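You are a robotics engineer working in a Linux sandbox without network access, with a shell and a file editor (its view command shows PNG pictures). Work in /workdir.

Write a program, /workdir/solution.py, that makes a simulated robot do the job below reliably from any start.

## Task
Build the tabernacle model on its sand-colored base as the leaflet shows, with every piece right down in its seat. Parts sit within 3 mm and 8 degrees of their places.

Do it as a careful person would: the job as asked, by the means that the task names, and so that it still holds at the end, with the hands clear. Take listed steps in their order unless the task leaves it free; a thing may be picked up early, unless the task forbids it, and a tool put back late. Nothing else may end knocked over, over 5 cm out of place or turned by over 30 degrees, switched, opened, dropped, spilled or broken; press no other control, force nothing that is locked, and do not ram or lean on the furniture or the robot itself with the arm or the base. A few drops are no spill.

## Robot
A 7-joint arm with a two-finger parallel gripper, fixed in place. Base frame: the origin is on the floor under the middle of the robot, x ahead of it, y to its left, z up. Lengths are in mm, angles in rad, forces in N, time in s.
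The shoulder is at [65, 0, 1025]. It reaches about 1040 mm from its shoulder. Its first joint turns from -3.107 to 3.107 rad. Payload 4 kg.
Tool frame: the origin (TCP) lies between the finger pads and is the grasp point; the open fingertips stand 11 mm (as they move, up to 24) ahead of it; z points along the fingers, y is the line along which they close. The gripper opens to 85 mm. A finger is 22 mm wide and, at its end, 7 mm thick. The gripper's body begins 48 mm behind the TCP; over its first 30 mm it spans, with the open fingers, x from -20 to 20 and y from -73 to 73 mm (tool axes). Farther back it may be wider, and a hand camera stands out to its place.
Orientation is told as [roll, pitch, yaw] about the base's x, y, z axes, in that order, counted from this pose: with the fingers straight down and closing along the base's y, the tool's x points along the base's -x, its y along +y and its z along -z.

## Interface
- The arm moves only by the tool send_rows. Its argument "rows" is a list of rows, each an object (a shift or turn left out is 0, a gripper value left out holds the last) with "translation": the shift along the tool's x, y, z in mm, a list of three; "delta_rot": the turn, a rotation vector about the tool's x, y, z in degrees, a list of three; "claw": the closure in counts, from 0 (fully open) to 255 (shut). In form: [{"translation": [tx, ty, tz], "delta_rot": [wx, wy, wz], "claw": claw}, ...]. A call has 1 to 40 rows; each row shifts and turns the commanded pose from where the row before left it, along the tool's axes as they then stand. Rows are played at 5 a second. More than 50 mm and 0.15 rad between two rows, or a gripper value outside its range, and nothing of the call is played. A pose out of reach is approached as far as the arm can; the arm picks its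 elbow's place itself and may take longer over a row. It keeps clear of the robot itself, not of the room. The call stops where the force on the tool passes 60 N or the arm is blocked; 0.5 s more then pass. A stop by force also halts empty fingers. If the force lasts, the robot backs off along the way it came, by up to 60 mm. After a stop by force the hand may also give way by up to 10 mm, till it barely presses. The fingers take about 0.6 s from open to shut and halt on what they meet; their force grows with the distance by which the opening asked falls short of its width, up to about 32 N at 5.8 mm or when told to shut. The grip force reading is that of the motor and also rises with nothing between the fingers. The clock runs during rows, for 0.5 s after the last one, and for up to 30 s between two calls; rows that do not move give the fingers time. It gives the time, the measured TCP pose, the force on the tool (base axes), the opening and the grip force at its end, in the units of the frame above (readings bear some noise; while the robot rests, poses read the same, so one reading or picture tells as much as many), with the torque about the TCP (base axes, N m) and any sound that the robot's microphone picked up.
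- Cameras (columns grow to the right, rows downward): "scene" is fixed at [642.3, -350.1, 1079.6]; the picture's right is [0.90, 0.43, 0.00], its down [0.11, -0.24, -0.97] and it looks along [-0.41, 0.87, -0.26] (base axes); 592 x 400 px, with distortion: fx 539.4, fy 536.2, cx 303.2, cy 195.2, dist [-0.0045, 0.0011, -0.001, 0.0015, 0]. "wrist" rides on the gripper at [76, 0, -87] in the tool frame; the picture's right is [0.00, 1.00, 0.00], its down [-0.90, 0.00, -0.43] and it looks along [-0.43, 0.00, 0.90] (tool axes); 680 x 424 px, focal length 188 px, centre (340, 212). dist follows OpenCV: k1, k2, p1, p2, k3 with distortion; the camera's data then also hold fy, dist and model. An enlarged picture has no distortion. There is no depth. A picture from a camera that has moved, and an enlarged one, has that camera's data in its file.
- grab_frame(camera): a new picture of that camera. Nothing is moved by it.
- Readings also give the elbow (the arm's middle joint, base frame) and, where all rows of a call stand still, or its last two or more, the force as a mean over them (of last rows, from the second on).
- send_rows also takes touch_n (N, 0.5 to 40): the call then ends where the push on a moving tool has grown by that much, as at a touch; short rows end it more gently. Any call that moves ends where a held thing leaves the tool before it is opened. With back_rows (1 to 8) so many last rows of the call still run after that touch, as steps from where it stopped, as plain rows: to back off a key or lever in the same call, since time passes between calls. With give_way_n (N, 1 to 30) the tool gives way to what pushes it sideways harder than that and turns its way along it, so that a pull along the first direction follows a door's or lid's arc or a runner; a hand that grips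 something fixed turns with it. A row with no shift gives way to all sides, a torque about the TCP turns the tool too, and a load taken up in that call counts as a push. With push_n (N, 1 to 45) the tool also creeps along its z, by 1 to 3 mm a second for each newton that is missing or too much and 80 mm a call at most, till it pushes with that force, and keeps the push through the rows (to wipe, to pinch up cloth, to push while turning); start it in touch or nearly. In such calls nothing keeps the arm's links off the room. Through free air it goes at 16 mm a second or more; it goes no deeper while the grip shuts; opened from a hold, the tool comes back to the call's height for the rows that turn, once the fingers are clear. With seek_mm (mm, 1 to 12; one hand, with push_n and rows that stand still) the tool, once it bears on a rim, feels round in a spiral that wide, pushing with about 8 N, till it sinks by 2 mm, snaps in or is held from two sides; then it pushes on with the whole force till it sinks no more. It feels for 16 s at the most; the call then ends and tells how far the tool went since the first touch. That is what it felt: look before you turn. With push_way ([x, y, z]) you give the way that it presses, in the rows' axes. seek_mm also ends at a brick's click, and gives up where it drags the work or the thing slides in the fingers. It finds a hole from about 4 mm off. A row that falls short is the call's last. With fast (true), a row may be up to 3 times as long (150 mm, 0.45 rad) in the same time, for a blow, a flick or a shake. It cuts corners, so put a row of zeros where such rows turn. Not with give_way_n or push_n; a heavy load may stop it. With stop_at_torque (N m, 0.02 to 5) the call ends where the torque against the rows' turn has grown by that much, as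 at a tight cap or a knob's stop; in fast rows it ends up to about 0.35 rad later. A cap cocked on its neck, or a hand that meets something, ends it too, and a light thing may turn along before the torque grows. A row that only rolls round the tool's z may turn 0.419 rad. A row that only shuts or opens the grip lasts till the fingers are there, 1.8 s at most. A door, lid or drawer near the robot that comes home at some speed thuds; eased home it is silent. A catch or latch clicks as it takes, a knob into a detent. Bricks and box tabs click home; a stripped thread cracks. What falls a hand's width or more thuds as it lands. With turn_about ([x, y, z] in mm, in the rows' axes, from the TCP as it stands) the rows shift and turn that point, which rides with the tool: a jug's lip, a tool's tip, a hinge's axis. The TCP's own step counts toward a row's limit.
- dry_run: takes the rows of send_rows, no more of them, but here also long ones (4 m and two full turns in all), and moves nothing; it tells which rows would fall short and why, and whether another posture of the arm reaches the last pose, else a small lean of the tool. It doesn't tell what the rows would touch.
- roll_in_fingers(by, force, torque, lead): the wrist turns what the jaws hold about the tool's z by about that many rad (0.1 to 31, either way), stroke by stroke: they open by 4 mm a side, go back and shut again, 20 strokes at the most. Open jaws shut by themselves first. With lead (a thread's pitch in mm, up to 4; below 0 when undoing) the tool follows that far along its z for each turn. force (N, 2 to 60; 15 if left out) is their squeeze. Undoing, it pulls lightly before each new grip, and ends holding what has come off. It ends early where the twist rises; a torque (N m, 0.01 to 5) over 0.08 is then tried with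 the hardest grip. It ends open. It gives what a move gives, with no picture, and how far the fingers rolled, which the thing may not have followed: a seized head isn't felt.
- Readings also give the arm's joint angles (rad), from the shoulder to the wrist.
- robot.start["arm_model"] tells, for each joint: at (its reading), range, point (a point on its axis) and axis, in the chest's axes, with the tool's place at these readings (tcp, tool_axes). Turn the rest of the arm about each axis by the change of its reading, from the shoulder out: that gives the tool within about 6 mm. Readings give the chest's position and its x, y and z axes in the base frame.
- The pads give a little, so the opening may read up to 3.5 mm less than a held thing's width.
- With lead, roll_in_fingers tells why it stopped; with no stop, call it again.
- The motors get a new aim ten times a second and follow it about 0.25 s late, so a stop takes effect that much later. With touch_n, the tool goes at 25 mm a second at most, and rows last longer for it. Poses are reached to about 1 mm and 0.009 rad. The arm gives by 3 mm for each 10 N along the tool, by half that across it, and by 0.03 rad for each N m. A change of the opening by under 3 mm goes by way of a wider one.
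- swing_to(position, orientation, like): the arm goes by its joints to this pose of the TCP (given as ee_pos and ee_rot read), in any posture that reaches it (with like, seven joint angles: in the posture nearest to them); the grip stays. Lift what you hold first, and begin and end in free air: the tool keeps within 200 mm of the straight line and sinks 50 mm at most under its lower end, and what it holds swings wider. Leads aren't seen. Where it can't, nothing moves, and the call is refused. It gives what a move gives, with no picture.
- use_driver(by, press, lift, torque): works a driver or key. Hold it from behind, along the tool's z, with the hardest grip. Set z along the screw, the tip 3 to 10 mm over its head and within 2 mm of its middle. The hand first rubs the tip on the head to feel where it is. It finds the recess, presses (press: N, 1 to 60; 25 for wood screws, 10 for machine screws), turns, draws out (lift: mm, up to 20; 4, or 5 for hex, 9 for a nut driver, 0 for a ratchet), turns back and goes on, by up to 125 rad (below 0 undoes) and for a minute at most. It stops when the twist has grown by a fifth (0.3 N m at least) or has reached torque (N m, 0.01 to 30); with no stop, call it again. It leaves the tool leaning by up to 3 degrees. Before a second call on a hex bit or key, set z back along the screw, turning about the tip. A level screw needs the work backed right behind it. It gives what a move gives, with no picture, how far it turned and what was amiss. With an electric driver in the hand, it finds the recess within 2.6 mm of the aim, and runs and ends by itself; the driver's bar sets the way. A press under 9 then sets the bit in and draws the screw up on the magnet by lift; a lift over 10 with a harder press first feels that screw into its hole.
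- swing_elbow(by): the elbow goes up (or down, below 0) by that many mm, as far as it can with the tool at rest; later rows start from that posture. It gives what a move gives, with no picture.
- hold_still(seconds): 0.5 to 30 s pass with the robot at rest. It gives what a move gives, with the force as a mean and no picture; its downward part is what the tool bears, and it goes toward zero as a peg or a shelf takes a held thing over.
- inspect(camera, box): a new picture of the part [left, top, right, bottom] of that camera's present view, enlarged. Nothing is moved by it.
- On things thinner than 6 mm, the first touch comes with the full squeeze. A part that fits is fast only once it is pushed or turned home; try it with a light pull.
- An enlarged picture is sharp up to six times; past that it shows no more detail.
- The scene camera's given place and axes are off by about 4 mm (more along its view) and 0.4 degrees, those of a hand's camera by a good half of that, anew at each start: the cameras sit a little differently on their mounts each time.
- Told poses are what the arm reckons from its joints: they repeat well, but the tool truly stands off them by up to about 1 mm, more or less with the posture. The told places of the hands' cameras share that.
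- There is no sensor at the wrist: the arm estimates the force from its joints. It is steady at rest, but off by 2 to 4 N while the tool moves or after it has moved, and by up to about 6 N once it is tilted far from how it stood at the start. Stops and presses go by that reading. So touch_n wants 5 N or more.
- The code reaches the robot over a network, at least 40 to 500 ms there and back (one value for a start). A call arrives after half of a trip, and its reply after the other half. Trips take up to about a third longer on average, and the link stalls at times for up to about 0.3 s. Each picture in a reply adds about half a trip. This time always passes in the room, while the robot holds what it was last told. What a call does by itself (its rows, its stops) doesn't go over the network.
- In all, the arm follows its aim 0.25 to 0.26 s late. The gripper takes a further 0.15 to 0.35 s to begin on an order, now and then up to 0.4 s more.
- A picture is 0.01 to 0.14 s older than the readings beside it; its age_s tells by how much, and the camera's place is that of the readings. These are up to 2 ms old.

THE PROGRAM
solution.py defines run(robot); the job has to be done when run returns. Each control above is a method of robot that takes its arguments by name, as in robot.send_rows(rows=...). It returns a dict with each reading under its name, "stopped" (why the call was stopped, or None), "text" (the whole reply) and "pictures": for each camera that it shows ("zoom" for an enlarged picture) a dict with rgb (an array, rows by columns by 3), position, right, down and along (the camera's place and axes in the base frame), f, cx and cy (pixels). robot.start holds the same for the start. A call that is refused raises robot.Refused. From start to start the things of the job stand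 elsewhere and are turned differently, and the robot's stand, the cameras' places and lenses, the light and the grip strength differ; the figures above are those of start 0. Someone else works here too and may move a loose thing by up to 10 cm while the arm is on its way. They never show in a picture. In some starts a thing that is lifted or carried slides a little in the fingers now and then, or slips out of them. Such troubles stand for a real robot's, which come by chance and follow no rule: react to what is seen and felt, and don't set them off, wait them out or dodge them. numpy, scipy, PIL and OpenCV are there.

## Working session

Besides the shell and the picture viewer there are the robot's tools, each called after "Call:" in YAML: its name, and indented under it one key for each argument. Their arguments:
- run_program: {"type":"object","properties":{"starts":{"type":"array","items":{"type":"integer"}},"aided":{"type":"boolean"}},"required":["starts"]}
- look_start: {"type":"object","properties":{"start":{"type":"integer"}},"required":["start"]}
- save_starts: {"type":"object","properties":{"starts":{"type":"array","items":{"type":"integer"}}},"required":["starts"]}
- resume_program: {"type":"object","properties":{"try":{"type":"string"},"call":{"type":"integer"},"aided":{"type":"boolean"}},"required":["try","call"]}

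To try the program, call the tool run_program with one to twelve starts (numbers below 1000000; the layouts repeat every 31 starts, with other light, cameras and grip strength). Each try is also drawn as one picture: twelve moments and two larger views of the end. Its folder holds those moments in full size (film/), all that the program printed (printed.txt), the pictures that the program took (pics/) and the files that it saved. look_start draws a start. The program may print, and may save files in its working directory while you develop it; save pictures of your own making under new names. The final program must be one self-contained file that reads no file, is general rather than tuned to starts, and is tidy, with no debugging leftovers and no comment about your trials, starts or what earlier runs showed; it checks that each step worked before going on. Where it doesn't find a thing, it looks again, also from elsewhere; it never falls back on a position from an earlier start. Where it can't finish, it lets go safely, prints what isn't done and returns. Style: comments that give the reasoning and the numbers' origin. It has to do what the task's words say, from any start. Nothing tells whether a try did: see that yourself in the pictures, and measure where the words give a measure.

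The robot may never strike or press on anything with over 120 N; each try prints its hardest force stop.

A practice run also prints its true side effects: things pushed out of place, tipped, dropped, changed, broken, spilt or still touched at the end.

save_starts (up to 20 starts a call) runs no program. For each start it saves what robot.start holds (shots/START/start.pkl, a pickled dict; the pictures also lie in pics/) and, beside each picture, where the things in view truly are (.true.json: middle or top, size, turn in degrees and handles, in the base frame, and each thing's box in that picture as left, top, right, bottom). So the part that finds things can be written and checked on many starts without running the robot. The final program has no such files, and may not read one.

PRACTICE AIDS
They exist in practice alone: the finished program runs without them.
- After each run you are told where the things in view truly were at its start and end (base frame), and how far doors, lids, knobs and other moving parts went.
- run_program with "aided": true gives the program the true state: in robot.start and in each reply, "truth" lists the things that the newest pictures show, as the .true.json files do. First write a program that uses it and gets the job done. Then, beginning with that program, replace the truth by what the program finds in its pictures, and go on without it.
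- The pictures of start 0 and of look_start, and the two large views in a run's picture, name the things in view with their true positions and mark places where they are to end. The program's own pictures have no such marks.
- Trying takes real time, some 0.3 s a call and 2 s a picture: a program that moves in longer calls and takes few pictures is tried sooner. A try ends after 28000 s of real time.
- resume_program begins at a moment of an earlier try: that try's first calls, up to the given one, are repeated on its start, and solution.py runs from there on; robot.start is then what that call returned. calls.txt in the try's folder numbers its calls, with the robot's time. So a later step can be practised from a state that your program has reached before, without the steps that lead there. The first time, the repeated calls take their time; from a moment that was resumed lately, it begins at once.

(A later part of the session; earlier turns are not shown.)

```bash
cd /workdir && cat src/c_vision.py | head -330
```

```text
# --------------------------------------------------------------------------------------------------------- seeing

# Colours are told by a = ln(red / green) and b = ln(green / blue), which shade leaves alone. Each rule gives how far
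# a pixel lies inside that colour's region, once the colour cast is taken out so that the table top reads TABLE_HUE.
TABLE_HUE = np.array([-0.125, 0.04])
COLOURS = {
    'table': lambda a, b: 0.085 - np.hypot(a - TABLE_HUE[0], 0.8 * (b - TABLE_HUE[1])),
    'sand': lambda a, b: 0.11 - np.hypot(a - 0.16, 0.9 * (b - 0.28)),
    'gold': lambda a, b: np.minimum(b - a - 0.26, b - 0.42) / 2,
    'copper': lambda a, b: np.minimum(np.minimum(a - 0.26, 0.8 * a + b - 0.64), 1.5 * a + 0.22 - b) / 1.5,
    'purple': lambda a, b: np.minimum(a - 0.05, -b - 0.28) / 1.5,
    'blue': lambda a, b: np.minimum(-a - 0.08, -b - 0.36) / 1.5,
    'water': lambda a, b: np.minimum(-a - 0.27, 0.15 - abs(b + 0.25)),
}


@dataclass
class Lens:
    """What is learnt about a camera: how it really sits on its mount, and how it shows the table top."""
    mount: np.ndarray = field(default_factory=pose)
    cast: np.ndarray = field(default_factory=lambda: np.zeros(2))
    brightness: float = 120.0


def camera_of(picture):
    axes = np.column_stack([picture[k] for k in ('right', 'down', 'along')])
    return pose(picture['position'], Rotation.from_matrix(axes).as_matrix())


@dataclass
class View:
    """A picture, the pose of its camera (x right, y down, z ahead), and the hand as it stood."""
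    rgb: np.ndarray
    f: float
    centre: np.ndarray
    told: np.ndarray
    lens: Lens
    tool: np.ndarray
    width: float            # the gripper's opening
    masks: dict = field(default_factory=dict)

    @classmethod
    def of(cls, picture, lens, tool, width):
        rgb = cv2.GaussianBlur(np.asarray(picture['rgb'], np.float32), (0, 0), 0.7)
        centre = np.array([picture['cx'], picture['cy']]) - 0.5
        return cls(rgb, picture['f'], centre, camera_of(picture), lens, tool, width)

    @property
    def camera(self):
        return self.told @ self.lens.mount

    @property
    def hand(self):
        return [(fingers(round(self.width)), self.tool)]

    def pixels(self, points):
        local = apply(inverse(self.camera), points)
        return self.centre + self.f * local[..., :2] / np.maximum(local[..., 2:], 1)

    def scale(self, point):
        """Pixels to the mm at this point."""
        return self.f / max(apply(inverse(self.camera), point)[2], 1)

    def at_height(self, pixels, z):
        rays = (np.asarray(pixels) - self.centre) / self.f @ self.camera[:3, :2].T + self.camera[:3, 2]
        return self.camera[:3, 3] + rays * (z - self.camera[2, 3]) / np.minimum(rays[..., 2:], -1e-3)

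    def shows(self, pixels, margin=0):
        return np.all((pixels >= margin) & (pixels <= np.array(self.rgb.shape[1::-1]) - 1 - margin), axis=-1)

    def patch(self, point, radius, scale):
        """The part of the picture round a point, at no more than `scale` pixels to the mm."""
        k = min(1.0, scale / self.scale(point))
        rgb = cv2.resize(self.rgb, None, fx=k, fy=k, interpolation=cv2.INTER_AREA)
        corners = (self.pixels(point + np.array(list(both(radius, radius, radius))) * 0.8) + 0.5) * k - 0.5
        size = np.array(rgb.shape[1::-1])
        low = np.clip(corners.min(axis=0), 0, size - 4).astype(int)
        high = np.clip(corners.max(axis=0), low + 4, size).astype(int)
        return replace(self, rgb=rgb[low[1]:high[1], low[0]:high[0]], f=self.f * k,
                       centre=(self.centre + 0.5) * k - 0.5 - low, masks={})

    def hues(self):
        log = np.log(cv2.GaussianBlur(self.rgb, (0, 0), 0.6) + 5)
        return log[..., 0] - log[..., 1], log[..., 1] - log[..., 2]

    def colour(self, name):
        """For each pixel, from 0 to 1, whether it has this colour."""
        inside = COLOURS[name](*[hue - np.float32(cast) for hue, cast in zip(self.hues, self.lens.cast)])
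        return np.clip(0.5 + inside / 0.06, 0, 1) * (self.rgb.max(axis=2) > 22)

    def likely(self, name):
        """As colour, but anything in deep shade, where hues fail, may have it too unless it is the table."""
        shade = np.clip((0.7 - self.rgb.max(axis=2) / self.lens.brightness) / 0.15, 0, 1) * (1 - self.colour('table'))
        return np.maximum(self.colour(name), 0.6 * shade)

    def near(self, name):
        if name not in self.masks:
            self.masks[name] = grown(self.likely(name), 3)
        return self.masks[name]

    def tones(self):
        """Brightness and two hues, weighted so that a step of like size is equally telling in each."""
        r, g, b = cv2.split(np.log(self.rgb + 25))
        return cv2.merge([(r + g + b) / 3, 1.5 * (r - g), g - b])

    def draw(self, things, plain=False):
        """The mask of these (shape, pose) pairs; with plain, of the parts that show their main colour."""
        mask = np.zeros(self.rgb.shape[:2], np.uint8)
        to_camera = inverse(self.camera)
        for shape, T in things:
            C = to_camera @ T
            upside_seen = inverse(C)[2, 3] > shape.high[2]
            for solid in sorted(shape.solids, key=lambda s: s.plain != upside_seen):
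                local = apply(C, solid.corners)
                if local[:, 2].max() > 5:
                    uv = self.centre + self.f * local[:, :2] / np.maximum(local[:, 2:], 5)
                    hull = cv2.convexHull(np.clip(uv * 8, -1e5, 1e5).astype(np.int32))
                    cv2.fillConvexPoly(mask, hull, int(solid.plain or not plain), cv2.LINE_8, 3)
        return mask

    def edges(self, shape, T, others=()):
        """Points and directions of the shape's edges that this picture should show, and which are creases."""
        eye = self.camera[:3, 3]
        index = shape.edges_seen_from(apply(inverse(T), eye))
        points = apply(T, shape.points[index])
        keep = self.shows(self.pixels(points), 3)
        if shape is BASE:       # it lies under all else, and its rims fade close to other things and in their shade
            lit = grown(self.rgb.max(axis=2), 3) > 0.55 * self.lens.brightness
            clear = lit * (1 - grown(self.draw([*self.hand, *others]), round(0.8 * self.scale(T[:3, 3]))))
            keep &= sample(clear, self.pixels(points)[None])[0] > 0
        else:
            for other, place in [*self.hand, *others]:
                back = inverse(place)
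                keep[keep] = ~other.hides(apply(back, points[keep]), apply(back, eye))
        return shape.points[index[keep]], shape.tangents[index[keep]], shape.dark[index[keep]]


def sample(image, pixels):
    pixels = np.asarray(pixels, np.float32)
    return cv2.remap(image, pixels[..., 0], pixels[..., 1], cv2.INTER_LINEAR, borderMode=cv2.BORDER_REPLICATE)


def grown(mask, pixels):
    return cv2.dilate(mask, cv2.getStructuringElement(cv2.MORPH_ELLIPSE, (2 * pixels + 1,) * 2))


def across(view, points, tangents):
    """The pixels of edge points; the direction in the picture that is to the edge's left, seen from above; and how
    much each point counts, which is little on an edge that runs along the line of sight."""
    uv = view.pixels(points)
    along = unit(view.pixels(points + 0.2 * tangents) - uv)
    return uv, along[..., ::-1] * (1, -1), norm(np.cross(unit(points - view.camera[:3, 3]), tangents), axis=-1)


def edge_strength(view, colour, pixels, normals, dark):
    """From 0 to 1, how clearly the picture has an edge of a thing of this colour across these normals.

    Where `dark`, the edge is a crease: the base's shaded side, or a groove in a wall.
    """
    step = sample(view.tones, pixels + normals) - sample(view.tones, pixels - normals)
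    if colour == 'sand':        # always warmer on the left; at the rims brightness says nothing, as they may glare
        size = np.maximum(np.where(dark, step[..., 0], step[..., 1] + step[..., 2]), 0)
        return size / (size + 0.12)
    size = norm(step, axis=-1)
    if dark.any():
        left, middle, right = (sample(view.tones, pixels + side * normals)[..., 0] for side in (-2.5, 0, 2.5))
        size = np.where(dark, 2 * np.maximum((left + right) / 2 - 0.3 * abs(left - right) - middle, 0), size)
    return size / (size + 0.15) * (0.15 + 0.85 * sample(view.near(colour), pixels))


@dataclass
class Fit:
    pose: np.ndarray
    support: float = 0.0    # the share of the expected edge points that the picture bears out
    count: int = 0          # how many were expected


class Trace:
    """The places in one picture where a shape's edges are found, within `reach` mm of where a pose puts them."""

    def __init__(self, view, shape, T, edges, reach):
        self.view, (self.points, tangents, dark) = view, edges
        scale = view.scale(apply(T, shape.middle))
        uv, self.normals, self.counts = across(view, apply(T, self.points), tangents @ T[:3, :3].T)
        sweep = max(reach * scale, 2)
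        steps = np.arange(-np.ceil(sweep) - 1, np.ceil(sweep) + 1.1, 0.5)
        strength = edge_strength(view, shape.colour, uv[:, None] + steps[:, None] * self.normals[:, None],
                                 self.normals[:, None], dark[:, None])
        before, here, after = strength[:, :-2], strength[:, 1:-1], strength[:, 2:]
        peaks = here * ((here >= before) & (here > after))
        best = np.arange(len(uv)), (peaks * np.exp(-0.5 * (steps[1:-1] / sweep) ** 2)).argmax(axis=1)
        curve = np.minimum(before[best] - 2 * here[best] + after[best], -1e-6)
        offset = steps[1:-1][best[1]] + np.clip(0.25 * (before[best] - after[best]) / curve, -0.3, 0.3)
        self.found, self.trust = uv + offset[:, None] * self.normals, np.clip((peaks[best] - 0.2) / 0.3, 0, 1)
        self.outlier, self.noise = 0.35 * sweep / scale, max(0.4, 0.8 / scale)

    def misses(self, T, frame):
        """How far each point is off in mm, how that changes with the six moves in `frame`, and its weight."""
        view, points = self.view, apply(T, self.points)
        local = apply(inverse(view.camera), points)
        miss = ((self.found - view.pixels(points)) * self.normals).sum(axis=1) * local[:, 2] / view.f
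        pull = np.c_[self.normals, -(self.normals * local[:, :2]).sum(axis=1) / local[:, 2]]
        pull = pull @ view.camera[:3, :3].T @ frame[:3, :3]
        # Neighbouring points err together, so each counts as if good to 0.5 mm only.
        weight = self.counts * self.trust / (1 + (miss / self.outlier) ** 2) / 0.5 ** 2
        return miss, np.c_[pull, np.cross(apply(inverse(frame), points), pull)], weight

    def borne_out(self, T):
        return self.trust * np.exp(-0.5 * (self.misses(T, T)[0] / self.noise) ** 2)


def refine(views, shape, T, slack, others=(), frame=None, reaches=(2, 1.3, 0.9, 0.7), expected=None, drift=0.3):
    """Moves a shape until its edges lie on those of the pictures.

    slack is how far it may be off the expected pose (one sigma): three shifts in mm and three turns in degrees, along
    the axes of `frame` (by default those of the room, through the shape's origin). Edges are sought within each of
    the reaches (mm) in turn. The arm's reckoning errs with its posture, so each picture after the first may be
    shifted as a whole, by about `drift` mm.
    """
    expected = T if expected is None else expected
    frame = pose(expected[:3, 3]) if frame is None else frame
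    stiffness = np.diag(np.r_[slack[:3], rad(slack[3:]), 1e-3, 1e-3, [drift] * 2 * (len(views) - 1)] ** -2.0)
    drifts = np.zeros((len(views), 2))

    def seen_in(k):
        return shifted(T, views[k].camera[:3, :2] @ drifts[k])

    for turn, reach in enumerate(reaches):
        if turn % 2 == 0:
            edges = [view.edges(shape, T, others) for view in views]
        traces = {k: Trace(view, shape, seen_in(k), edges[k], reach)
                  for k, view in enumerate(views) if len(edges[k][0]) >= 12}
        if not traces:
            return Fit(T)
        for _ in range(4):
            moved = inverse(frame) @ T @ inverse(expected) @ frame
            matrix, pull = stiffness, -stiffness @ np.r_[moved[:3, 3], cv2.Rodrigues(moved[:3, :3])[0][:, 0], *drifts]
            for k, trace in traces.items():
                miss, rates, weight = trace.misses(seen_in(k), frame)
                rates = np.c_[rates, np.kron(np.eye(len(views))[k], trace.normals)]
                matrix, pull = matrix + rates.T * weight @ rates, pull + rates.T * weight @ miss
            step = np.linalg.solve(matrix, pull)
            T, drifts = frame @ pose(step[:3], step[3:6]) @ inverse(frame) @ T, drifts + step[6:].reshape(-1, 2)
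    borne_out = np.concatenate([trace.borne_out(seen_in(k)) for k, trace in traces.items()])
    return Fit(T, np.average(borne_out, weights=np.concatenate([t.counts for t in traces.values()])), len(borne_out))


def slide_search(view, shape, seeds, reach, others=(), detail=1.3):
    """Slides each seed pose level, by up to `reach`, to where its outline best covers the shape's colour.

    The score is an intersection over union within 4 mm of the outline; parts of another colour (bread, water, the
    altars' tops) count where the picture shows neither the main colour nor the table. Gives (score, pose), best first.
    """
    middle = apply(seeds[0], shape.middle)
    patch = view.patch(middle, 1.15 * shape.radius + 1.3 * reach + 8, detail)
    scale = patch.scale(middle)
    pad = round(reach * scale)
    seen = 1 - grown(patch.draw([*patch.hand, *others]), 1)
    main = patch.colour(shape.colour)
    masks = 1, main, patch.likely(shape.colour), (1 - main) * (1 - patch.colour('table'))
    seen, main, likely, other = (np.pad(np.float32(seen * mask), pad) for mask in masks)
    results = []
    for T in seeds:
        whole, plain = patch.draw([(shape, T)]), patch.draw([(shape, T)], plain=True)
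        if whole.sum() < 12:
            continue
        near = grown(whole, max(2, round(4 * scale)))
        u, v, w, h = cv2.boundingRect(near)
        right, trim, stray, area = (
            cv2.matchTemplate(a[v:v + h + 2 * pad, u:u + w + 2 * pad], np.float32(b[v:v + h, u:u + w]), cv2.TM_CCORR)
            for a, b in ((likely, plain), (other, whole - plain), (main, near - whole), (seen, whole)))
        _, score, _, at = cv2.minMaxLoc((right + trim) / np.maximum(area + stray, 0.5 * whole.sum()))
        middle = apply(T, shape.middle)
        by = patch.at_height(patch.pixels(middle) + np.array(at) - pad, middle[2]) - middle if pad else np.zeros(3)
        results.append((score, shifted(T, by)))
    return sorted(results, key=lambda r: -r[0])


def overlap(views, shape, T, others=()):
    scores = [score for view in views for score, _ in slide_search(view, shape, [T], 0, others, detail=3)]
    return max(0.0, np.mean(scores or 0))


def edge_search(view, shape, poses, others=()):
    """Scores poses that lie near the first by the edges under them, coarsely. Gives the scores."""
    middle = apply(poses[0], shape.middle)
    patch = view.patch(middle, shape.radius + 40, 1.5)
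    points, tangents, dark = patch.edges(shape, poses[0], others)
    if len(points) < 12:
        return np.zeros(len(poses))
    pick = np.linspace(0, len(points) - 1, min(len(points), 240)).astype(int)
    poses = np.array(poses)
    turned = poses[:, :3, :3].transpose(0, 2, 1)
    uv, normals, counts = across(patch, points[pick] @ turned + poses[:, None, :3, 3], tangents[pick] @ turned)
    return np.average(edge_strength(patch, shape.colour, uv, normals, dark[pick]) * patch.shows(uv), 1, counts)


def nudges(T, frame, *axes):
    """T moved by every combination of (axis, values): axes 0 to 2 shift in mm, 3 to 5 turn in degrees. T comes first."""
    poses = [T]
    for values in itertools.product(*[values for _, values in axes]):
        move = np.zeros(6)
        move[[axis for axis, _ in axes]] = values
        poses.append(frame @ pose(move[:3], rad(move[3:])) @ inverse(frame) @ T)
    return poses


def spot_base(view, table_z, others=()):
    """Seeks the base anywhere in a wide picture, in a map of the table's plane. Gives (score, pose) pairs."""
    cell, half = 3.0, 380
    origin = np.r_[view.at_height(view.centre, table_z)[:2].clip(-600, 600) - half * cell, table_z + BASE_HEIGHT]
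    ground = origin + cell * np.dstack([*np.meshgrid(*[np.arange(2 * half)] * 2), np.zeros((2 * half,) * 2)])
    uv = view.pixels(ground)
    seen = view.shows(uv) * sample(np.float32(1 - grown(view.draw([*view.hand, *others]), 3)), uv)
    sand, table = (np.float32(sample(np.float32(view.colour(c)), uv) * seen) for c in ('sand', 'table'))
    if sand.sum() < 300:
        return []
    results = []
    for yaw in rad(np.arange(0, 180, 4)):
        local = cell * np.dstack(np.meshgrid(*[np.arange(-66, 67)] * 2)) @ pose(turn=Z * yaw)[:2, :2]
        out = (abs(local) - (165, 62.5)).max(axis=2)
        inside, around = (np.float32(m / m.sum()) for m in (out < 0, (out > 3) & (out < 20)))
        score = cv2.matchTemplate(sand - table, inside, cv2.TM_CCORR) + \
            cv2.matchTemplate(table - sand, around, cv2.TM_CCORR)
        _, top, _, at = cv2.minMaxLoc(score)
        results.append((top, pose(origin + cell * np.array([at[0] + 66, at[1] + 66, 0]), Z * yaw)))
    return sorted(results, key=lambda r: -r[0])
```

```bash
cd /workdir && cat src/c_vision.py | tail -n +331; cat dev/lg.sh; ls runs | tail
```

```text
BASE_REACHES = (3, 2.2, 1.5, 1, 0.7, 0.6)


def fit_base(view, T, reach, slack, riders=(), others=()):
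    """Fits the base's rims and outline, from a pose that may be `reach` mm off.

    riders are the pieces on it, as (shape, pose in its frame); they and the others hide parts of it.
    """
    def hiding(place):
        return [*others, *[(shape, place @ P) for shape, P in riders]]

    if reach:
        shifts = np.arange(-reach, reach + 1, 1.5)
        poses = nudges(T, T, (0, shifts), (1, shifts), (5, np.arange(-2, 3) * reach / 12))
        T = poses[edge_search(view, BASE, poses, hiding(T)).argmax()]
    return refine([view], BASE, T, slack, hiding(T), reaches=BASE_REACHES)


def calibrate(sightings, lens):
    """Finds how the camera sits on its mount from views of the base, which has to come out at one level place in all.

    sightings are (view, pose of the base as fitted in it). Gives the base's pose and the worst disagreement in mm.
    """
    marks = np.array(list(both(120, 50, 0)))[::2]
    seen = [(view.told, apply(inverse(view.camera) @ T, marks)) for view, T in sightings]
    first = sightings[0][1]

    def unpack(x):
        return pose(x[:3], x[3:6]), pose(first[:3, 3] + x[6:9], Z * (heading(first) + x[9]))

    def misses(x):
        mount, base = unpack(x)
        return np.array([apply(told @ mount, local) - apply(base, marks) for told, local in seen])

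    # The arm's poses are good to about 0.5 mm; the mount is stated as good to about 2.5 mm and 0.25 degrees.
    x = least_squares(lambda x: np.r_[misses(x).ravel() / (0.5 * np.sqrt(len(marks))), x[:3] / 2.5, x[3:6] / rad(0.25)],
                      np.zeros(10), x_scale=[1, 1, 1, .005, .005, .005, 1, 1, 1, .005]).x
    lens.mount, base = unpack(x)
    return base, norm(misses(x).mean(axis=1), axis=1).max()


def register(view, base):
    """Corrects a fixed camera's pose so that it shows the base where that is known to be; tells whether it does."""
    facing = pose(base[:3, 3], view.camera[:3, :3])
    shifts = np.arange(-22.0, 23)       # three times what 4 mm and 0.4 degrees come to at a metre
    poses = nudges(base, facing, (0, shifts), (1, shifts))
    fit = refine([view], BASE, poses[edge_search(view, BASE, poses).argmax()], (5, 5, 6, 0.4, 0.4, 0.4), (), facing,
                 BASE_REACHES)
    view.lens.mount = inverse(view.told) @ base @ inverse(fit.pose) @ view.camera
    return fit.support > 0.35


def learn_cast(view, lens):
    """Takes the colour cast from the table top, the only large blue-green thing."""
    a, b = view.hues
    table = (a < -0.03) & (a > -0.25) & (abs(b - TABLE_HUE[1]) < 0.12) & (view.rgb[..., 1] > 60)
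    if table.sum() > 3000:
        lens.cast = np.array([np.median(a[table]), np.median(b[table])]) - TABLE_HUE
        lens.brightness = np.median(view.rgb[..., 1][table])


def find_spots(view, cue, height, others=()):
    """Places, taken to be at this height, of things on the table that the known things don't account for.

    The cue is a colour, or 'island' for anything of a piece's size that has bare table all round it.
    """
    scale = view.f / (view.camera[2, 3] - height)
    table = np.float32(view.colour('table'))
    unknown = 1 - grown(view.draw([*view.hand, *others]), max(1, round(3 * scale)))
    if cue == 'island':
        _, _, stats, middles = cv2.connectedComponentsWithStats(np.uint8(table < 0.5))
        pixels = middles[(stats[:, 4] > 150 * scale ** 2) & (stats[:, 4] < 7000 * scale ** 2)]
    else:
        dense = cv2.GaussianBlur(np.float32(view.colour(cue) * unknown), (0, 0), 7 * scale)
        pixels = np.argwhere((dense == grown(dense, round(14 * scale))) & (dense > 0.07))[:, ::-1]
    beside_table = cv2.GaussianBlur(table, (0, 0), 35 * scale) > 0.08      # unlike the leaflet's pictures, or the floor
    return [view.at_height(uv, height) for uv in pixels if (unknown * beside_table)[round(uv[1]), round(uv[0])]]


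def rating(views, shape, fit, others):
    """From 0 to 1, how well a fit's edges and outline together agree with the pictures."""
    weight = 0.5 if shape.pitch else 1      # a wall's end faces mirror the room and seldom look golden
    return fit.support ** (1.5 - weight) * overlap(views, shape, fit.pose, others) ** weight


STANDING_SLACK = (2, 2, 0.3, 0.3, 0.3, 6)


def match(view, shape, seeds, reach, others=(), slack=STANDING_SLACK):
    """The best fit of a shape near the seed poses: its rating and its pose."""
    best = 0.0, seeds[0]
    starts = [T for score, T in slide_search(view, shape, seeds, reach, others)[:3] if score > 0.4]
    pitch = shape.pitch if tilt_of(seeds[0]) < 10 else 0
    if pitch and starts:            # an outline seen edge on tells little about the place along the length
        along = apply(inverse(starts[0]), seeds[0][:3, 3])[0]
        starts = [starts[0] @ pose(X * (along + x)) for x in np.arange(-reach, reach + 1, pitch / 3)]
    for T in starts:
        fit = refine([view], shape, T, slack, others, reaches=(3, 2, 1.3, 0.9, 0.7, 0.7))
        doubt = 0.004 * norm((fit.pose - seeds[0])[:2, 3]) if pitch else 0
        best = max(best, (rating([view], shape, fit, others) - doubt, fit.pose), key=lambda r: r[0])
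    return best


def upright_poses(kind, place):
    return [pose(place, Z * rad(yaw)) for yaw in (np.arange(0, 360 / kind.turns, 10) if kind.turns else [0])]


def simplest_fit(views, shape, expected, frame, accounts, others):
    """The best of several accounts of where a piece is. One camera tells distance poorly, so each has to earn its freedom.

    An account is (handicap, slack as for refine, nudges to search, how many of the best of those to refine).
    """
    best, top = None, -1
    for handicap, slack, axes, tries in accounts:
        if top > 0.92 - handicap:       # no picture rates higher
            break
        poses = nudges(expected, frame, *axes)
        ends = np.array([apply(T, shape.corners[[0, -1]]).ravel() for T in poses])
        starts = [0]
        for i in np.argsort(-sum(edge_search(view, shape, poses, others) for view in views))[:60]:
            if len(starts) < tries and norm(ends[starts] - ends[i], axis=1).min() > 3:
                starts.append(i)
        for i in starts:
            fit = refine(views, shape, poses[i], slack, others, frame, (2, 1.4, 1, 0.7, 0.6, 0.6), expected, drift=1)
            score = fit.support * np.sqrt(overlap(views, shape, fit.pose, others)) - handicap
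            if score > top:
                best, top = fit, score
    return best


def fit_held(views, shape, grip, others=()):
    """Where a piece sits in the fingers, starting from `grip`, its pose in the tool's frame. Gives a Fit in that frame.

    It sits as it did; or its weight has slid it down; or it has also turned on the pads, and shifted along them.
    """
    tool = views[0].tool
    pads = pose(apply(tool, Z * (fingertips(views[0].width) - 8)), Z * np.arctan2(-tool[0, 1], tool[1, 1]))
    slides = (2, np.arange(-21, 7, 1.5))
    knocks = [slides, (0, np.arange(-4.5, 5, 1.5)), (4, np.arange(-15, 16, 2.5))]
    accounts = [(0, (0.12, 0.3, 0.25, 0.2, 0.15, 0.3), [], 1),
                (0.02, (0.12, 0.3, 3, 0.2, 0.15, 0.3), [slides], 3),
                (0.05, (0.6, 0.4, 2.5, 0.3, 2, 0.3), knocks, 6)]
    fit = simplest_fit(views, shape, tool @ grip, pads, accounts, others)
    return replace(fit, pose=inverse(tool) @ fit.pose)


def fit_seated(view, shape, goal, others=()):
    """Where a piece is that should be at its goal: right down; or down but leaning; or caught higher up and askew."""
    leans = [(3, (-6, -3, 0, 3, 6)), (4, (-6, -3, 0, 3, 6))]
    askew = [(2, np.arange(2, 15, 2)), (3, np.arange(-15, 16, 5)), (4, np.arange(-15, 16, 5))]
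    return simplest_fit([view], shape, goal, goal,
                        [(0, (0.3, 0.3, 0.15, 0.5, 0.5, 1), [], 1), (0.04, (0.2, 0.2, 0.15, 3, 3, 1), leans, 3),
                         (0.12, (0.6, 0.6, 4, 5, 5, 2), askew, 6)], others)


def is_gone(view, shape, T, others):
    """Whether the picture shows mostly bare table or base where a piece should be."""
    area = view.draw([(shape, T)]) * (1 - view.draw([*view.hand, *others])) > 0
    return area.sum() > 30 and np.maximum(view.colour('table'), view.colour('sand'))[area].mean() > 0.55


def evidence(views, colour, points, others):
    """From -1 to 1, how far the pictures agree that a thing of this colour, not one of the others, is at each point."""
    votes = []
    for view in views:
        bare = np.maximum(view.colour('table'), view.colour('sand'))
        vote = np.where(view.draw([*view.hand, *others]), 0.3, np.maximum(view.likely(colour), 0.2) - 1.2 * bare)
        uv = view.pixels(points)
        votes.append(np.where(view.shows(uv), sample(np.float32(vote), uv), 0.3))
    return (np.min(votes, axis=0) + np.mean(votes, axis=0)) / 2


def likely_poses(views, shape, spot, table_z, others, walkers=3000):
    """Poses near a spot, any way up, that put a shape where the pictures have its colour; the best first.

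    Many poses start at random and climb by chance steps, through a volume of evidence that is less and less blurred.
    """
    cell, half = 2.0, round(shape.radius / 2 + 22)
    origin = np.array([*spot[:2] - half * cell, table_z - 3 * cell])
    grid = origin + cell * np.moveaxis(np.indices((2 * half, 2 * half, 64)), 0, -1)
    volume = evidence(views, shape.colour, grid.reshape(-1, 64, 3), others).reshape(grid.shape[:3])
    volume[grid[..., 2] < table_z - 1] = -1
    seeds = grid[volume > 0.5]
    if len(seeds) < 20:
        return []
    chance = np.random.default_rng(0)
    surface = chance.dirichlet(np.full(3, 0.5), 2000)[:, None] @ chance.choice(shape.points, (2000, 3))
    surface = surface[np.min([s.depth(surface[:, 0]) for s in shape.solids], axis=0) < 0, 0]
    marks = np.r_[chance.choice(surface, 40), chance.choice(shape.points, 60)] - shape.middle
    places, turns = chance.choice(seeds, walkers), Rotation.random(walkers, chance).as_matrix()

    def rate(field, places, turns):
        cells = np.rint((marks @ turns.transpose(0, 2, 1) + places[:, None] - origin) / cell).astype(int)
        return field.ravel()[np.ravel_multi_index(np.moveaxis(cells, -1, 0), field.shape, 'clip')].mean(axis=1)

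    for blur in (5, 2.5, 1):
        field = gaussian_filter(volume, blur / cell)
        scores = rate(field, places, turns)
        for _ in range(40):
            stride = blur * chance.exponential(size=(walkers, 1))
            tried = (places + stride * chance.normal(size=(walkers, 3)) / 2,
                     Rotation.from_rotvec(stride * chance.normal(size=(walkers, 3)) / shape.radius).as_matrix() @ turns)
            new = rate(field, *tried)
            better = new > scores
            places[better], turns[better], scores[better] = tried[0][better], tried[1][better], new[better]
    return [pose(places[i], turns[i]) @ pose(-shape.middle) for i in np.argsort(-scores)[:walkers // 3]]


def levelled(kind, T, limit):
    """T turned about the piece's middle onto the underside that is within `limit` degrees of level, if there is one."""
    downs = [like[:3, :3] @ down for down, _ in kind.undersides for like in kind.likenesses(T)]
    turn = turn_onto(min(downs, key=lambda down: down[2]), -Z)
    return turned_about(apply(T, kind.shape.middle), turn) @ T if norm(turn) < rad(limit) else None


def spun_level(kind, T):
    """For a round piece, the likeness whose y is level."""
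    if kind.turns or abs(T[2, 2]) > 0.999:
        return T
    return T @ pose(turn=Z * np.arctan2(-T[2, 1], -T[2, 0]))


def fit_anyhow(views, kind, spot, table_z, others):
    """The best account of a piece near a spot, any way up: its rating, its pose, and the shape that shows of it."""
    def fitted(shape, T, slack, handicap):
        frame = pose(apply(T, shape.middle))
        fit = refine(views, shape, T, slack, others, frame, (4, 3, 2, 1.4, 1, 0.7), drift=0.7)
        return np.sqrt(fit.support) * overlap(views, shape, fit.pose, others) - handicap, fit.pose, shape

    starts = []
    for T in likely_poses(views, kind.shape, spot, table_z, others):
        if len(starts) < 30 and all(
                norm(apply(T, kind.shape.middle) - apply(S, kind.shape.middle)) > 6 or
                norm(turn_between(S, kind.nearest_likeness(T, S))) > rad(20) for S in starts):
            starts.append(T)
    # A piece mostly comes to lie flat; one that leans on something has to be borne out better.
    accounts = sorted((fitted(kind.shape, T, (4, 4, 4, 10, 10, 10), 0.04) for T in starts), key=lambda a: -a[0])
    for _, T, _ in accounts[:6]:
        accounts.append(fitted(kind.shape, T, (4, 4, 4, 10, 10, 10), 0.04))
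        T = levelled(kind, spun_level(kind, accounts[-1][1]), 8)
        if T is not None:
            shapes = [kind.shape, kind.seated] if tilt_of(T) < 1 else [kind.shape]
            accounts += [fitted(shape, T, (3, 3, 3, 0.1, 0.1, 6), 0) for shape in shapes]
    score, T, shape = max(accounts, key=lambda a: a[0], default=(0, pose(), kind.shape))
    return score, spun_level(kind, T), shape


@dataclass
class Table:
    z: float
    rim: np.ndarray                 # the four lines round its top, as far as that was seen
    clutter: np.ndarray = None      # points on whatever else stands on it; their heights are guessed

    def inset(self, points):
        """How far points lie from its edge."""
        return -(points[..., :2] @ self.rim[:, :2].T + self.rim[:, 2]).max(axis=-1)


def map_table(view, known, table_z):
    """Maps the table from a wide picture. The broader an unknown thing on it, the taller it is taken to be."""
    cell = 8.0
    ground = view.at_height(view.centre, table_z) + \
        cell * np.dstack([*np.meshgrid(*[np.arange(-90, 91)] * 2), np.zeros((181, 181))])
    uv = view.pixels(ground)
    bare = (sample(np.float32(view.colour('table')), uv) > 0.3) & view.shows(uv)
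    explained = sample(np.float32(grown(view.draw([*view.hand, *known]), 5)), uv) > 0
    solid = cv2.morphologyEx(np.uint8(bare), cv2.MORPH_OPEN, np.ones((4, 4), np.uint8))
    if solid.sum() < 100:
        raise Trouble("the table isn't in sight")
    on_top = np.concatenate([ground[solid > 0], *[apply(T, shape.corners) for shape, T in known]])
    table = Table(table_z, ConvexHull(cv2.boxPoints(cv2.minAreaRect(np.float32(on_top[:, :2])))).equations)
    taken = (table.inset(ground) > 2 * cell) & view.shows(uv) & ~bare & ~explained
    taken = cv2.morphologyEx(np.uint8(taken), cv2.MORPH_OPEN, np.ones((2, 2), np.uint8))
    height = 45 + 1.5 * cell * cv2.distanceTransform(taken, cv2.DIST_L2, 3)
    table.clutter = np.concatenate([(ground + share * height[..., None] * Z)[taken > 0] for share in (0.4, 0.7, 1)])
    return table
#!/bin/bash
# lg.sh run from to
awk -v a=$2 -v b=$3 '{n=substr($1,2)+0; if (n>=a && n<=b) print}' /workdir/runs/$1/log.txt | sed 's/send_rows/sr/; s/the force on the tool changed.*/touch/; s/  */ /g; s/\[ /[/g; s/ \]/]/g; s/ t[0-9]\.[0-9]$//' | grep -v "${4:-XXXX}" | cut -c1-150
013_start5
013_start7
013_start8
013_start9
014_start1
015_start9
016_start0
017_start11
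017_start7
017_start9
```

```bash
cd /workdir && dev/lg.sh 017_start9 305 385 | head -90; cat dev/ov.py; cat dev/load.py
```

```text
[305] sr 14 {} [261.3, 460.4, 838.2] F [-1.4, 0.3, -1.3] w 28.8 q7 -0.07 
[306] match laver foot 0.79 [261.03 461.45 739.81 -0.24 0.17 -112.12] moved [-0.38 0.05]
[307] sr 2 {} [261.6, 460.6, 829.0] F [-0.9, 0.4, 0.3] w 28.8 q7 -0.072 
[308] sr 13 {'touch_n': 7} [261.7, 461.7, 782.5] F [0.5, 1.2, -0.3] w 28.8 q7 -0.091 
[309] sr 3 {} [261.8, 462.0, 783.0] F [-1.5, 0.3, 2.8] w 17.2 q7 -0.089 
[310] sr 4 {'touch_n': 20} [261.9, 461.3, 796.3] F [-1.5, 0.0, -1.0] w 17.2 q7 -0.086 
[310] ROUTE 28 h [14 14 14 14 14 14 14 14 14 31 32 32 32 32] end 32
[311] sr 32 {} [456.7, 443.8, 814.6] F [-0.9, -1.1, -1.0] w 17.2 q7 -1.346 
[313] held laver foot 0.75 85 dfoot [0.07 -0.03 0.13] drot [-0.04 0.02 0.] nv 2
[313] base 0.98 55 [0.03 0.13 -0.8 0.01 0.04 -0.02]
[314] sr 2 {} [456.3, 443.4, 814.3] F [-0.7, 0.5, -0.8] w 16.8 q7 -1.344 
[315] sr 5 {'touch_n': 7} [456.5, 443.6, 805.6] F [-1.4, 0.7, 0.9] w 16.8 q7 -1.34 
[317] held laver foot 0.76 86 dfoot [0.04 0.02 0.05] drot [-0.05 0.02 0.] nv 2
[317] base 0.95 55 [-0.11 -0.01 -0.67 0.02 0.03 -0.05]
[318] sr 3 {} [456.6, 443.7, 803.1] F [-1.4, -0.1, 0.0] w 16.8 q7 -1.339 
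[319] sr 11 {'touch_n': 7} [456.3, 443.5, 790.6] F [-0.8, 0.6, 1.4] w 16.8 q7 -1.33 stopped in row 10: touch
[321] held laver foot 0.71 58 dfoot [-0.01 -0.09 -0.03] drot [0.01 -0.01 0.] nv 2
[321] base 0.99 38 [-0.06 0.08 -0.94 0. 0.06 0.03]
[321] PRINT laver foot: the base isn't where it was
[322] sr 4 {} [456.5, 443.8, 804.5] F [-0.1, -0.1, -2.5] w 16.8 q7 -1.335 
[322] ROUTE 21 h [32 32 32 32 31 17 14 14 14 14 14] end 14
[323] sr 25 {} [300.4, 377.4, 797.4] F [0.0, 0.0, -1.6] w 16.8 q7 -1.452 
[325] held laver foot 0.79 183 dfoot [0.01 0.04 -0.04] drot [-0.06 0.01 -0.01] nv 2
[326] sr 2 {} [299.8, 377.8, 797.3] F [0.6, 0.3, -1.4] w 16.8 q7 -1.461 
[327] sr 12 {'touch_n': 7} [300.0, 378.2, 782.5] F [0.1, -1.0, 0.7] w 16.8 q7 -1.449 stopped in row 11: touch
[328] sr 3 {} [300.0, 378.2, 782.6] F [0.9, -0.9, 0.0] w 23.5 q7 -1.449 
[329] sr 10 {} [300.2, 378.1, 838.0] F [-0.5, -0.5, -0.9] w 23.5 q7 -1.499 
[330] sr 3 {} [300.2, 378.1, 837.9] F [-0.9, -0.4, -0.4] w 30.9 q7 -1.499 
[331] sr 8 {} [299.9, 378.1, 879.0] F [-0.7, -0.6, -1.6] w 30.9 q7 -1.536 
[332] sr 18 {} [375.6, 467.6, 1048.7] F [0.1, -1.2, -1.4] w 85.3 q7 0.005 
[333] base 0.75 795 [-0.08 0.36 -0.19 -0.15 0. 0.01]
[333] misfit [169.68 -8. 0.] [-72.98 -153.18 -8.]
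[333] PLAN laver foot cost 1.4 w16.5 tilt 10 slide -0 lean 0.0/0.0 t0.4 rt1138 [300.04 378.43 739.76]
[334] sr 19 {} [301.2, 376.1, 839.6] F [-1.5, 0.8, 0.2] w 27.9 q7 1.377 
[335] match laver foot 0.72 [300.21 378.68 739.77 0.07 0.08 -44.14] moved [0.18 0.24]
[336] sr 2 {} [302.4, 376.4, 830.5] F [-0.9, 0.7, 0.2] w 27.9 q7 1.377 
[337] sr 13 {'touch_n': 7} [302.3, 376.4, 784.4] F [0.0, -0.1, -0.5] w 27.9 q7 1.386 
[338] sr 3 {} [302.4, 376.5, 784.6] F [-0.4, 0.5, -0.3] w 16.8 q7 1.386 
[339] sr 4 {'touch_n': 20} [302.1, 376.3, 798.3] F [-1.3, 2.2, -1.7] w 16.8 q7 1.386 
[339] ROUTE 20 h [14 14 14 14 14 31 32 32 32 32] end 32
[340] sr 24 {} [459.0, 441.8, 815.8] F [0.0, 1.2, 0.6] w 16.8 q7 1.573 
[342] held laver foot 0.82 79 dfoot [0.59 -0.14 0.6] drot [-0.04 1.03 -0.01] nv 2
[342] base 0.98 43 [0.27 -0.38 -0.31 0.03 0.02 0.01]
[343] sr 2 {} [457.9, 441.5, 816.1] F [0.0, 0.4, -0.3] w 16.8 q7 1.552 
[344] sr 5 {'touch_n': 7} [457.8, 441.9, 807.3] F [0.4, 0.4, 1.3] w 16.8 q7 1.552 
[346] held laver foot 0.81 79 dfoot [0.01 0. 0.02] drot [-0.02 -0. -0.] nv 2
[346] base 0.83 40 [0.01 -0.22 -0.44 0.02 0.03 0.02]
[347] sr 3 {} [458.5, 442.2, 805.0] F [-0.2, -1.2, 1.6] w 16.8 q7 1.559 
[348] sr 11 {'touch_n': 7} [458.4, 442.0, 800.4] F [0.1, -0.2, -0.4] w 16.8 q7 1.555 stopped in row 7: touch
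[350] held laver foot 0.75 58 dfoot [0. -0.13 -0.01] drot [0.01 -0. 0.] nv 2
[350] base 0.88 32 [0.1 0.23 -0.49 0.02 0.03 0.03]
[350] PRINT laver foot: the base isn't where it was
[351] sr 4 {} [458.3, 442.2, 814.5] F [-0.7, 0.7, -0.6] w 16.8 q7 1.553 
[351] ROUTE 30 h [32 32 32 31 14 14 14 14 14 14] end 14
[352] sr 34 {} [218.0, 450.8, 797.6] F [-0.6, -0.6, -0.5] w 16.8 q7 1.126 
[354] held laver foot 0.79 178 dfoot [0.01 0.06 -0.01] drot [-0.04 -0.01 -0.01] nv 2
[355] sr 2 {} [218.6, 451.7, 797.5] F [-1.3, -0.5, 0.2] w 16.8 q7 1.126 
[356] sr 11 {'touch_n': 7} [217.8, 451.3, 784.3] F [-0.8, -1.0, 4.8] w 16.8 q7 1.14 
[357] sr 3 {} [217.8, 451.2, 784.3] F [-1.1, -0.4, 1.0] w 23.5 q7 1.138 
[358] sr 10 {} [218.0, 451.0, 836.5] F [-0.6, 0.6, -1.5] w 23.5 q7 1.138 
[359] sr 3 {} [218.0, 451.0, 836.4] F [-0.7, 0.4, -0.8] w 30.9 q7 1.138 
[360] sr 8 {} [218.2, 451.1, 880.9] F [-1.2, -0.1, -0.1] w 30.9 q7 1.138 
[361] sr 15 {} [374.9, 467.0, 1050.0] F [-0.2, 0.0, -1.1] w 85.3 q7 0.037 
[362] base 0.74 803 [-0.35 0.34 0. -0.15 -0.01 -0.04]
[362] misfit [240.5 -8. 0.] [-185.4 -153.2 -8.]
[362] PLAN laver foot cost 1.3 w16.5 tilt 10 slide -0 lean 0.0/0.0 t0.3 rt1216 [215.87 453.09 739.76]
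[363] sr 13 {} [213.1, 452.7, 838.3] F [-0.9, -1.2, 0.7] w 28.3 q7 -0.929 
[364] match laver foot 0.75 [216.11 453.84 739.78 0.02 0.09 -157.91] moved [0.24 0.76]
[365] sr 2 {} [214.2, 452.7, 831.0] F [-0.3, -0.3, 0.6] w 28.3 q7 -0.927 
[366] sr 13 {'touch_n': 7} [213.2, 452.1, 783.8] F [-1.3, -0.2, 1.2] w 28.3 q7 -0.932 
[367] sr 3 {} [213.2, 452.2, 784.0] F [-1.5, -0.5, 0.9] w 16.8 q7 -0.932 
[368] sr 4 {'touch_n': 20} [213.2, 452.5, 798.2] F [-0.9, -0.9, -1.4] w 16.8 q7 -0.932 
[368] ROUTE 30 h [14 14 14 14 14 14 14 32 32 32] end 32
[369] sr 34 {} [457.8, 440.8, 815.5] F [-1.1, -1.5, 0.1] w 16.8 q7 0.998 
[371] held laver foot 0.81 81 dfoot [-0.06 -0.08 -0.16] drot [-0.01 -0.02 -0.] nv 2
[371] base 0.95 86 [-0.02 0.02 -0.33 0.06 0.06 -0.09]
[372] sr 2 {} [456.8, 441.1, 816.0] F [-1.4, -1.9, -0.3] w 16.8 q7 1.004 
[373] sr 6 {'touch_n': 7} [457.1, 441.2, 806.9] F [-1.8, 0.4, 1.4] w 16.8 q7 0.993 
[375] held laver foot 0.85 79 dfoot [-0.02 0. -0.08] drot [-0.02 -0. -0.] nv 2
[375] base 0.94 85 [-0.04 0.01 -0.45 0.05 0.04 -0.02]
[376] sr 3 {} [457.4, 441.4, 803.6] F [-2.2, -1.1, 0.4] w 16.8 q7 1.002 
[377] sr 11 {'touch_n': 7} [456.5, 441.3, 792.6] F [0.1, -0.6, 6.2] w 16.8 q7 0.993 
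[379] held laver foot 0.82 58 dfoot [-0.02 -0.11 -0.08] drot [0.01 -0. 0.] nv 2
[379] base 0.94 72 [0.4 -0.07 -0.36 0.01 0.01 -0.02]
[379] misfit [0.64 1.14 0.24] [-0.29 -0.55 1.14]
[380] sr 3 {} [456.4, 441.4, 789.6] F [0.1, -0.8, 0.9] w 23.9 q7 0.991 
[381] sr 10 {} [456.0, 440.3, 845.3] F [-1.3, -0.2, -1.8] w 23.9 q7 1.002 
[382] base 0.90 158 [-0.37 0.12 0.06 0.08 0.05 0.07]
[382] misfit [0.25 0.02 0.24] [0.13 -0.19 0.02]
[382] CHECK laver foot True 0.74 82
import sys,pickle,cv2,numpy as np,glob,re
# usage: ov.py run call-range|regex [nc] [size]
run=glob.glob('/workdir/runs/'+sys.argv[1]+'*')[0]
f=open(glob.glob(run+'/over.*')[0],'rb'); O=[]
while True:
    try: o=pickle.load(f); O+=o if isinstance(o,list) else [o]
    except Exception: break
sel=sys.argv[2]
if re.fullmatch(r'[\d,\-]+',sel):
    rs=[[int(x) for x in r.split('-')] for r in sel.split(',')]
    O=[o for o in O if any(r[0]<=o[0]<=r[-1] for r in rs)]
else: O=[o for o in O if re.search(sel,o[1])]
nc=int(sys.argv[3]) if len(sys.argv)>3 else 3; S=int(sys.argv[4]) if len(sys.argv)>4 else 400
ims=[cv2.imdecode(o[2],1) for o in O][:40]
ims=[cv2.resize(i,None,fx=S/max(i.shape[:2]),fy=S/max(i.shape[:2]),interpolation=cv2.INTER_AREA) for i in ims]
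h=max(i.shape[0] for i in ims); w=max(i.shape[1] for i in ims)
W=np.zeros((h*((len(ims)+nc-1)//nc),w*nc,3),np.uint8)
for j,i in enumerate(ims): W[j//nc*h:j//nc*h+i.shape[0],j%nc*w:j%nc*w+i.shape[1]]=i
cv2.imwrite('/tmp/m.png',W); print(len(ims),W.shape)
import glob,pickle,time,sys,json
src=''.join(open(f).read() for f in sorted(glob.glob('/workdir/src/[a-y]_*.py')))
import tempfile; _d=tempfile.mkdtemp(); open(_d+'/sol.py','w').write(src); sys.path.insert(0,_d)
import sol
from sol import *
np.set_printoptions(suppress=True,precision=2,linewidth=170)
def overlay(view,things,others=(),k=1,col=(255,0,0),im=None):
    if im is None: im=cv2.resize(view.rgb.clip(0,255).astype(np.uint8),None,fx=k,fy=k,interpolation=cv2.INTER_CUBIC)
    for sh,T in things:
        p=view.edges(sh,T,others)[0]
        for u in view.pixels(apply(T,p)): 
            u=(u+.5)*k-.5; cv2.circle(im,(int(round(u[0])),int(round(u[1]))),0 if k<2 else 1,col,-1)
    return im
def mont(ims,nc=3,f='/tmp/m.png'):
    h=max(i.shape[0] for i in ims); w=max(i.shape[1] for i in ims)
    W=np.zeros((h*((len(ims)+nc-1)//nc),w*nc,3),np.uint8)
    for j,i in enumerate(ims): W[j//nc*h:j//nc*h+i.shape[0],j%nc*w:j%nc*w+i.shape[1]]=i
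    cv2.imwrite(f,W[...,::-1])
def label(im,t):
    im=np.ascontiguousarray(im); cv2.putText(im,t,(3,14),0,.45,(0,0,0),3); cv2.putText(im,t,(3,14),0,.45,(255,255,255),1); return im
def six(T): return np.r_[T[:3,3],np.degrees(cv2.Rodrigues(T[:3,:3].copy())[0].ravel())]
import re
def seq(f):
    f=open(f,'rb'); out=[]
    while True:
        try: out.append(pickle.load(f))
        except Exception: return out
class Run:
    def __init__(s,name):
        s.dir=glob.glob('/workdir/runs/'+name)[0]
        s.calls=seq(s.dir+'/calls.seq') if glob.glob(s.dir+'/calls.seq') else pickle.load(open(s.dir+'/calls.pkl','rb'))[1]
        files=sorted(glob.glob(s.dir+'/pics/*_zoom.png'),key=lambda f:int(f.split('/')[-1].split('_')[0]))
        idx=[i+1 for i,c in enumerate(s.calls) if c[0]=='inspect']
        s.file=dict(zip(idx,files)); s.log=open(s.dir+'/log.txt').read()
        v=[float(x) for x in re.findall(r'-?\d+\.?\d*(?:e-?\d+)?',re.search(r'CAL (.*)',s.log).group(1))]
        s.lens=Lens(pose(v[:3],rad(v[3:6])),np.array(v[13:15])); s.base=pose(v[6:9],rad(v[9:12]))
        m=re.search(r'SCENE (.*)',s.log)
        if m:
            u=[float(x) for x in re.findall(r'-?\d+\.?\d*(?:e-?\d+)?',m.group(1))]; s.scene=Lens(pose(u[:3],rad(u[3:6])),np.array(u[6:8]),u[8])
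        if len(v)>15: s.lens.brightness=v[15]
        else: learn_cast(s.view(min(s.file)),s.lens)
    def view(s,n):
        r=s.calls[n-1][2]; p=dict(r['pictures']['zoom']); p['rgb']=cv2.imread(s.file[n])[...,::-1]
        w=[c[2]['gripper_width'] for c in s.calls[:n] if 'gripper_width' in c[2]][-1]
        cam=s.calls[n-1][1]['camera']
        if cam=='scene':
            rec=[c[2] for c in s.calls[:n] if 'ee_pos' in c[2]][-1]
            return View.of(p,s.scene,pose(rec['ee_pos'],Rotation.from_euler('xyz',rec['ee_rot']).as_matrix())@DOWN,w)
        return View.of(p,s.lens,camera_of(p)@inverse(CAMERA_ON_TOOL),w)
    def truth(s,n,name):
        for k in range(n,0,-1):
            t=s.calls[k-1][2].get('truth')
            if t: return [x for x in t if x['name']==name]
def true_pose(t,shape):
    return pose(np.array(t['centre'])-Z*shape.high[2]/2,Z*rad(t['yaw']))
def dec(x,view):
    if isinstance(x,str) and x=='@view': return view
    if isinstance(x,str) and x.startswith('@'): return eval(x[1:],sol.__dict__)
    if isinstance(x,list): return [dec(y,view) for y in x]
    return x
def vis(r,fn,pick=lambda n,a,o:True):
    last=None
    for n,f,a,o in pickle.load(open(r.dir+'/vis.pkl','rb')):
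        if f==fn and pick(n,a,o):
            if last is None or last[0]!=n: last=n,r.view(n)
            yield n,dec(a,last[1]),o
```

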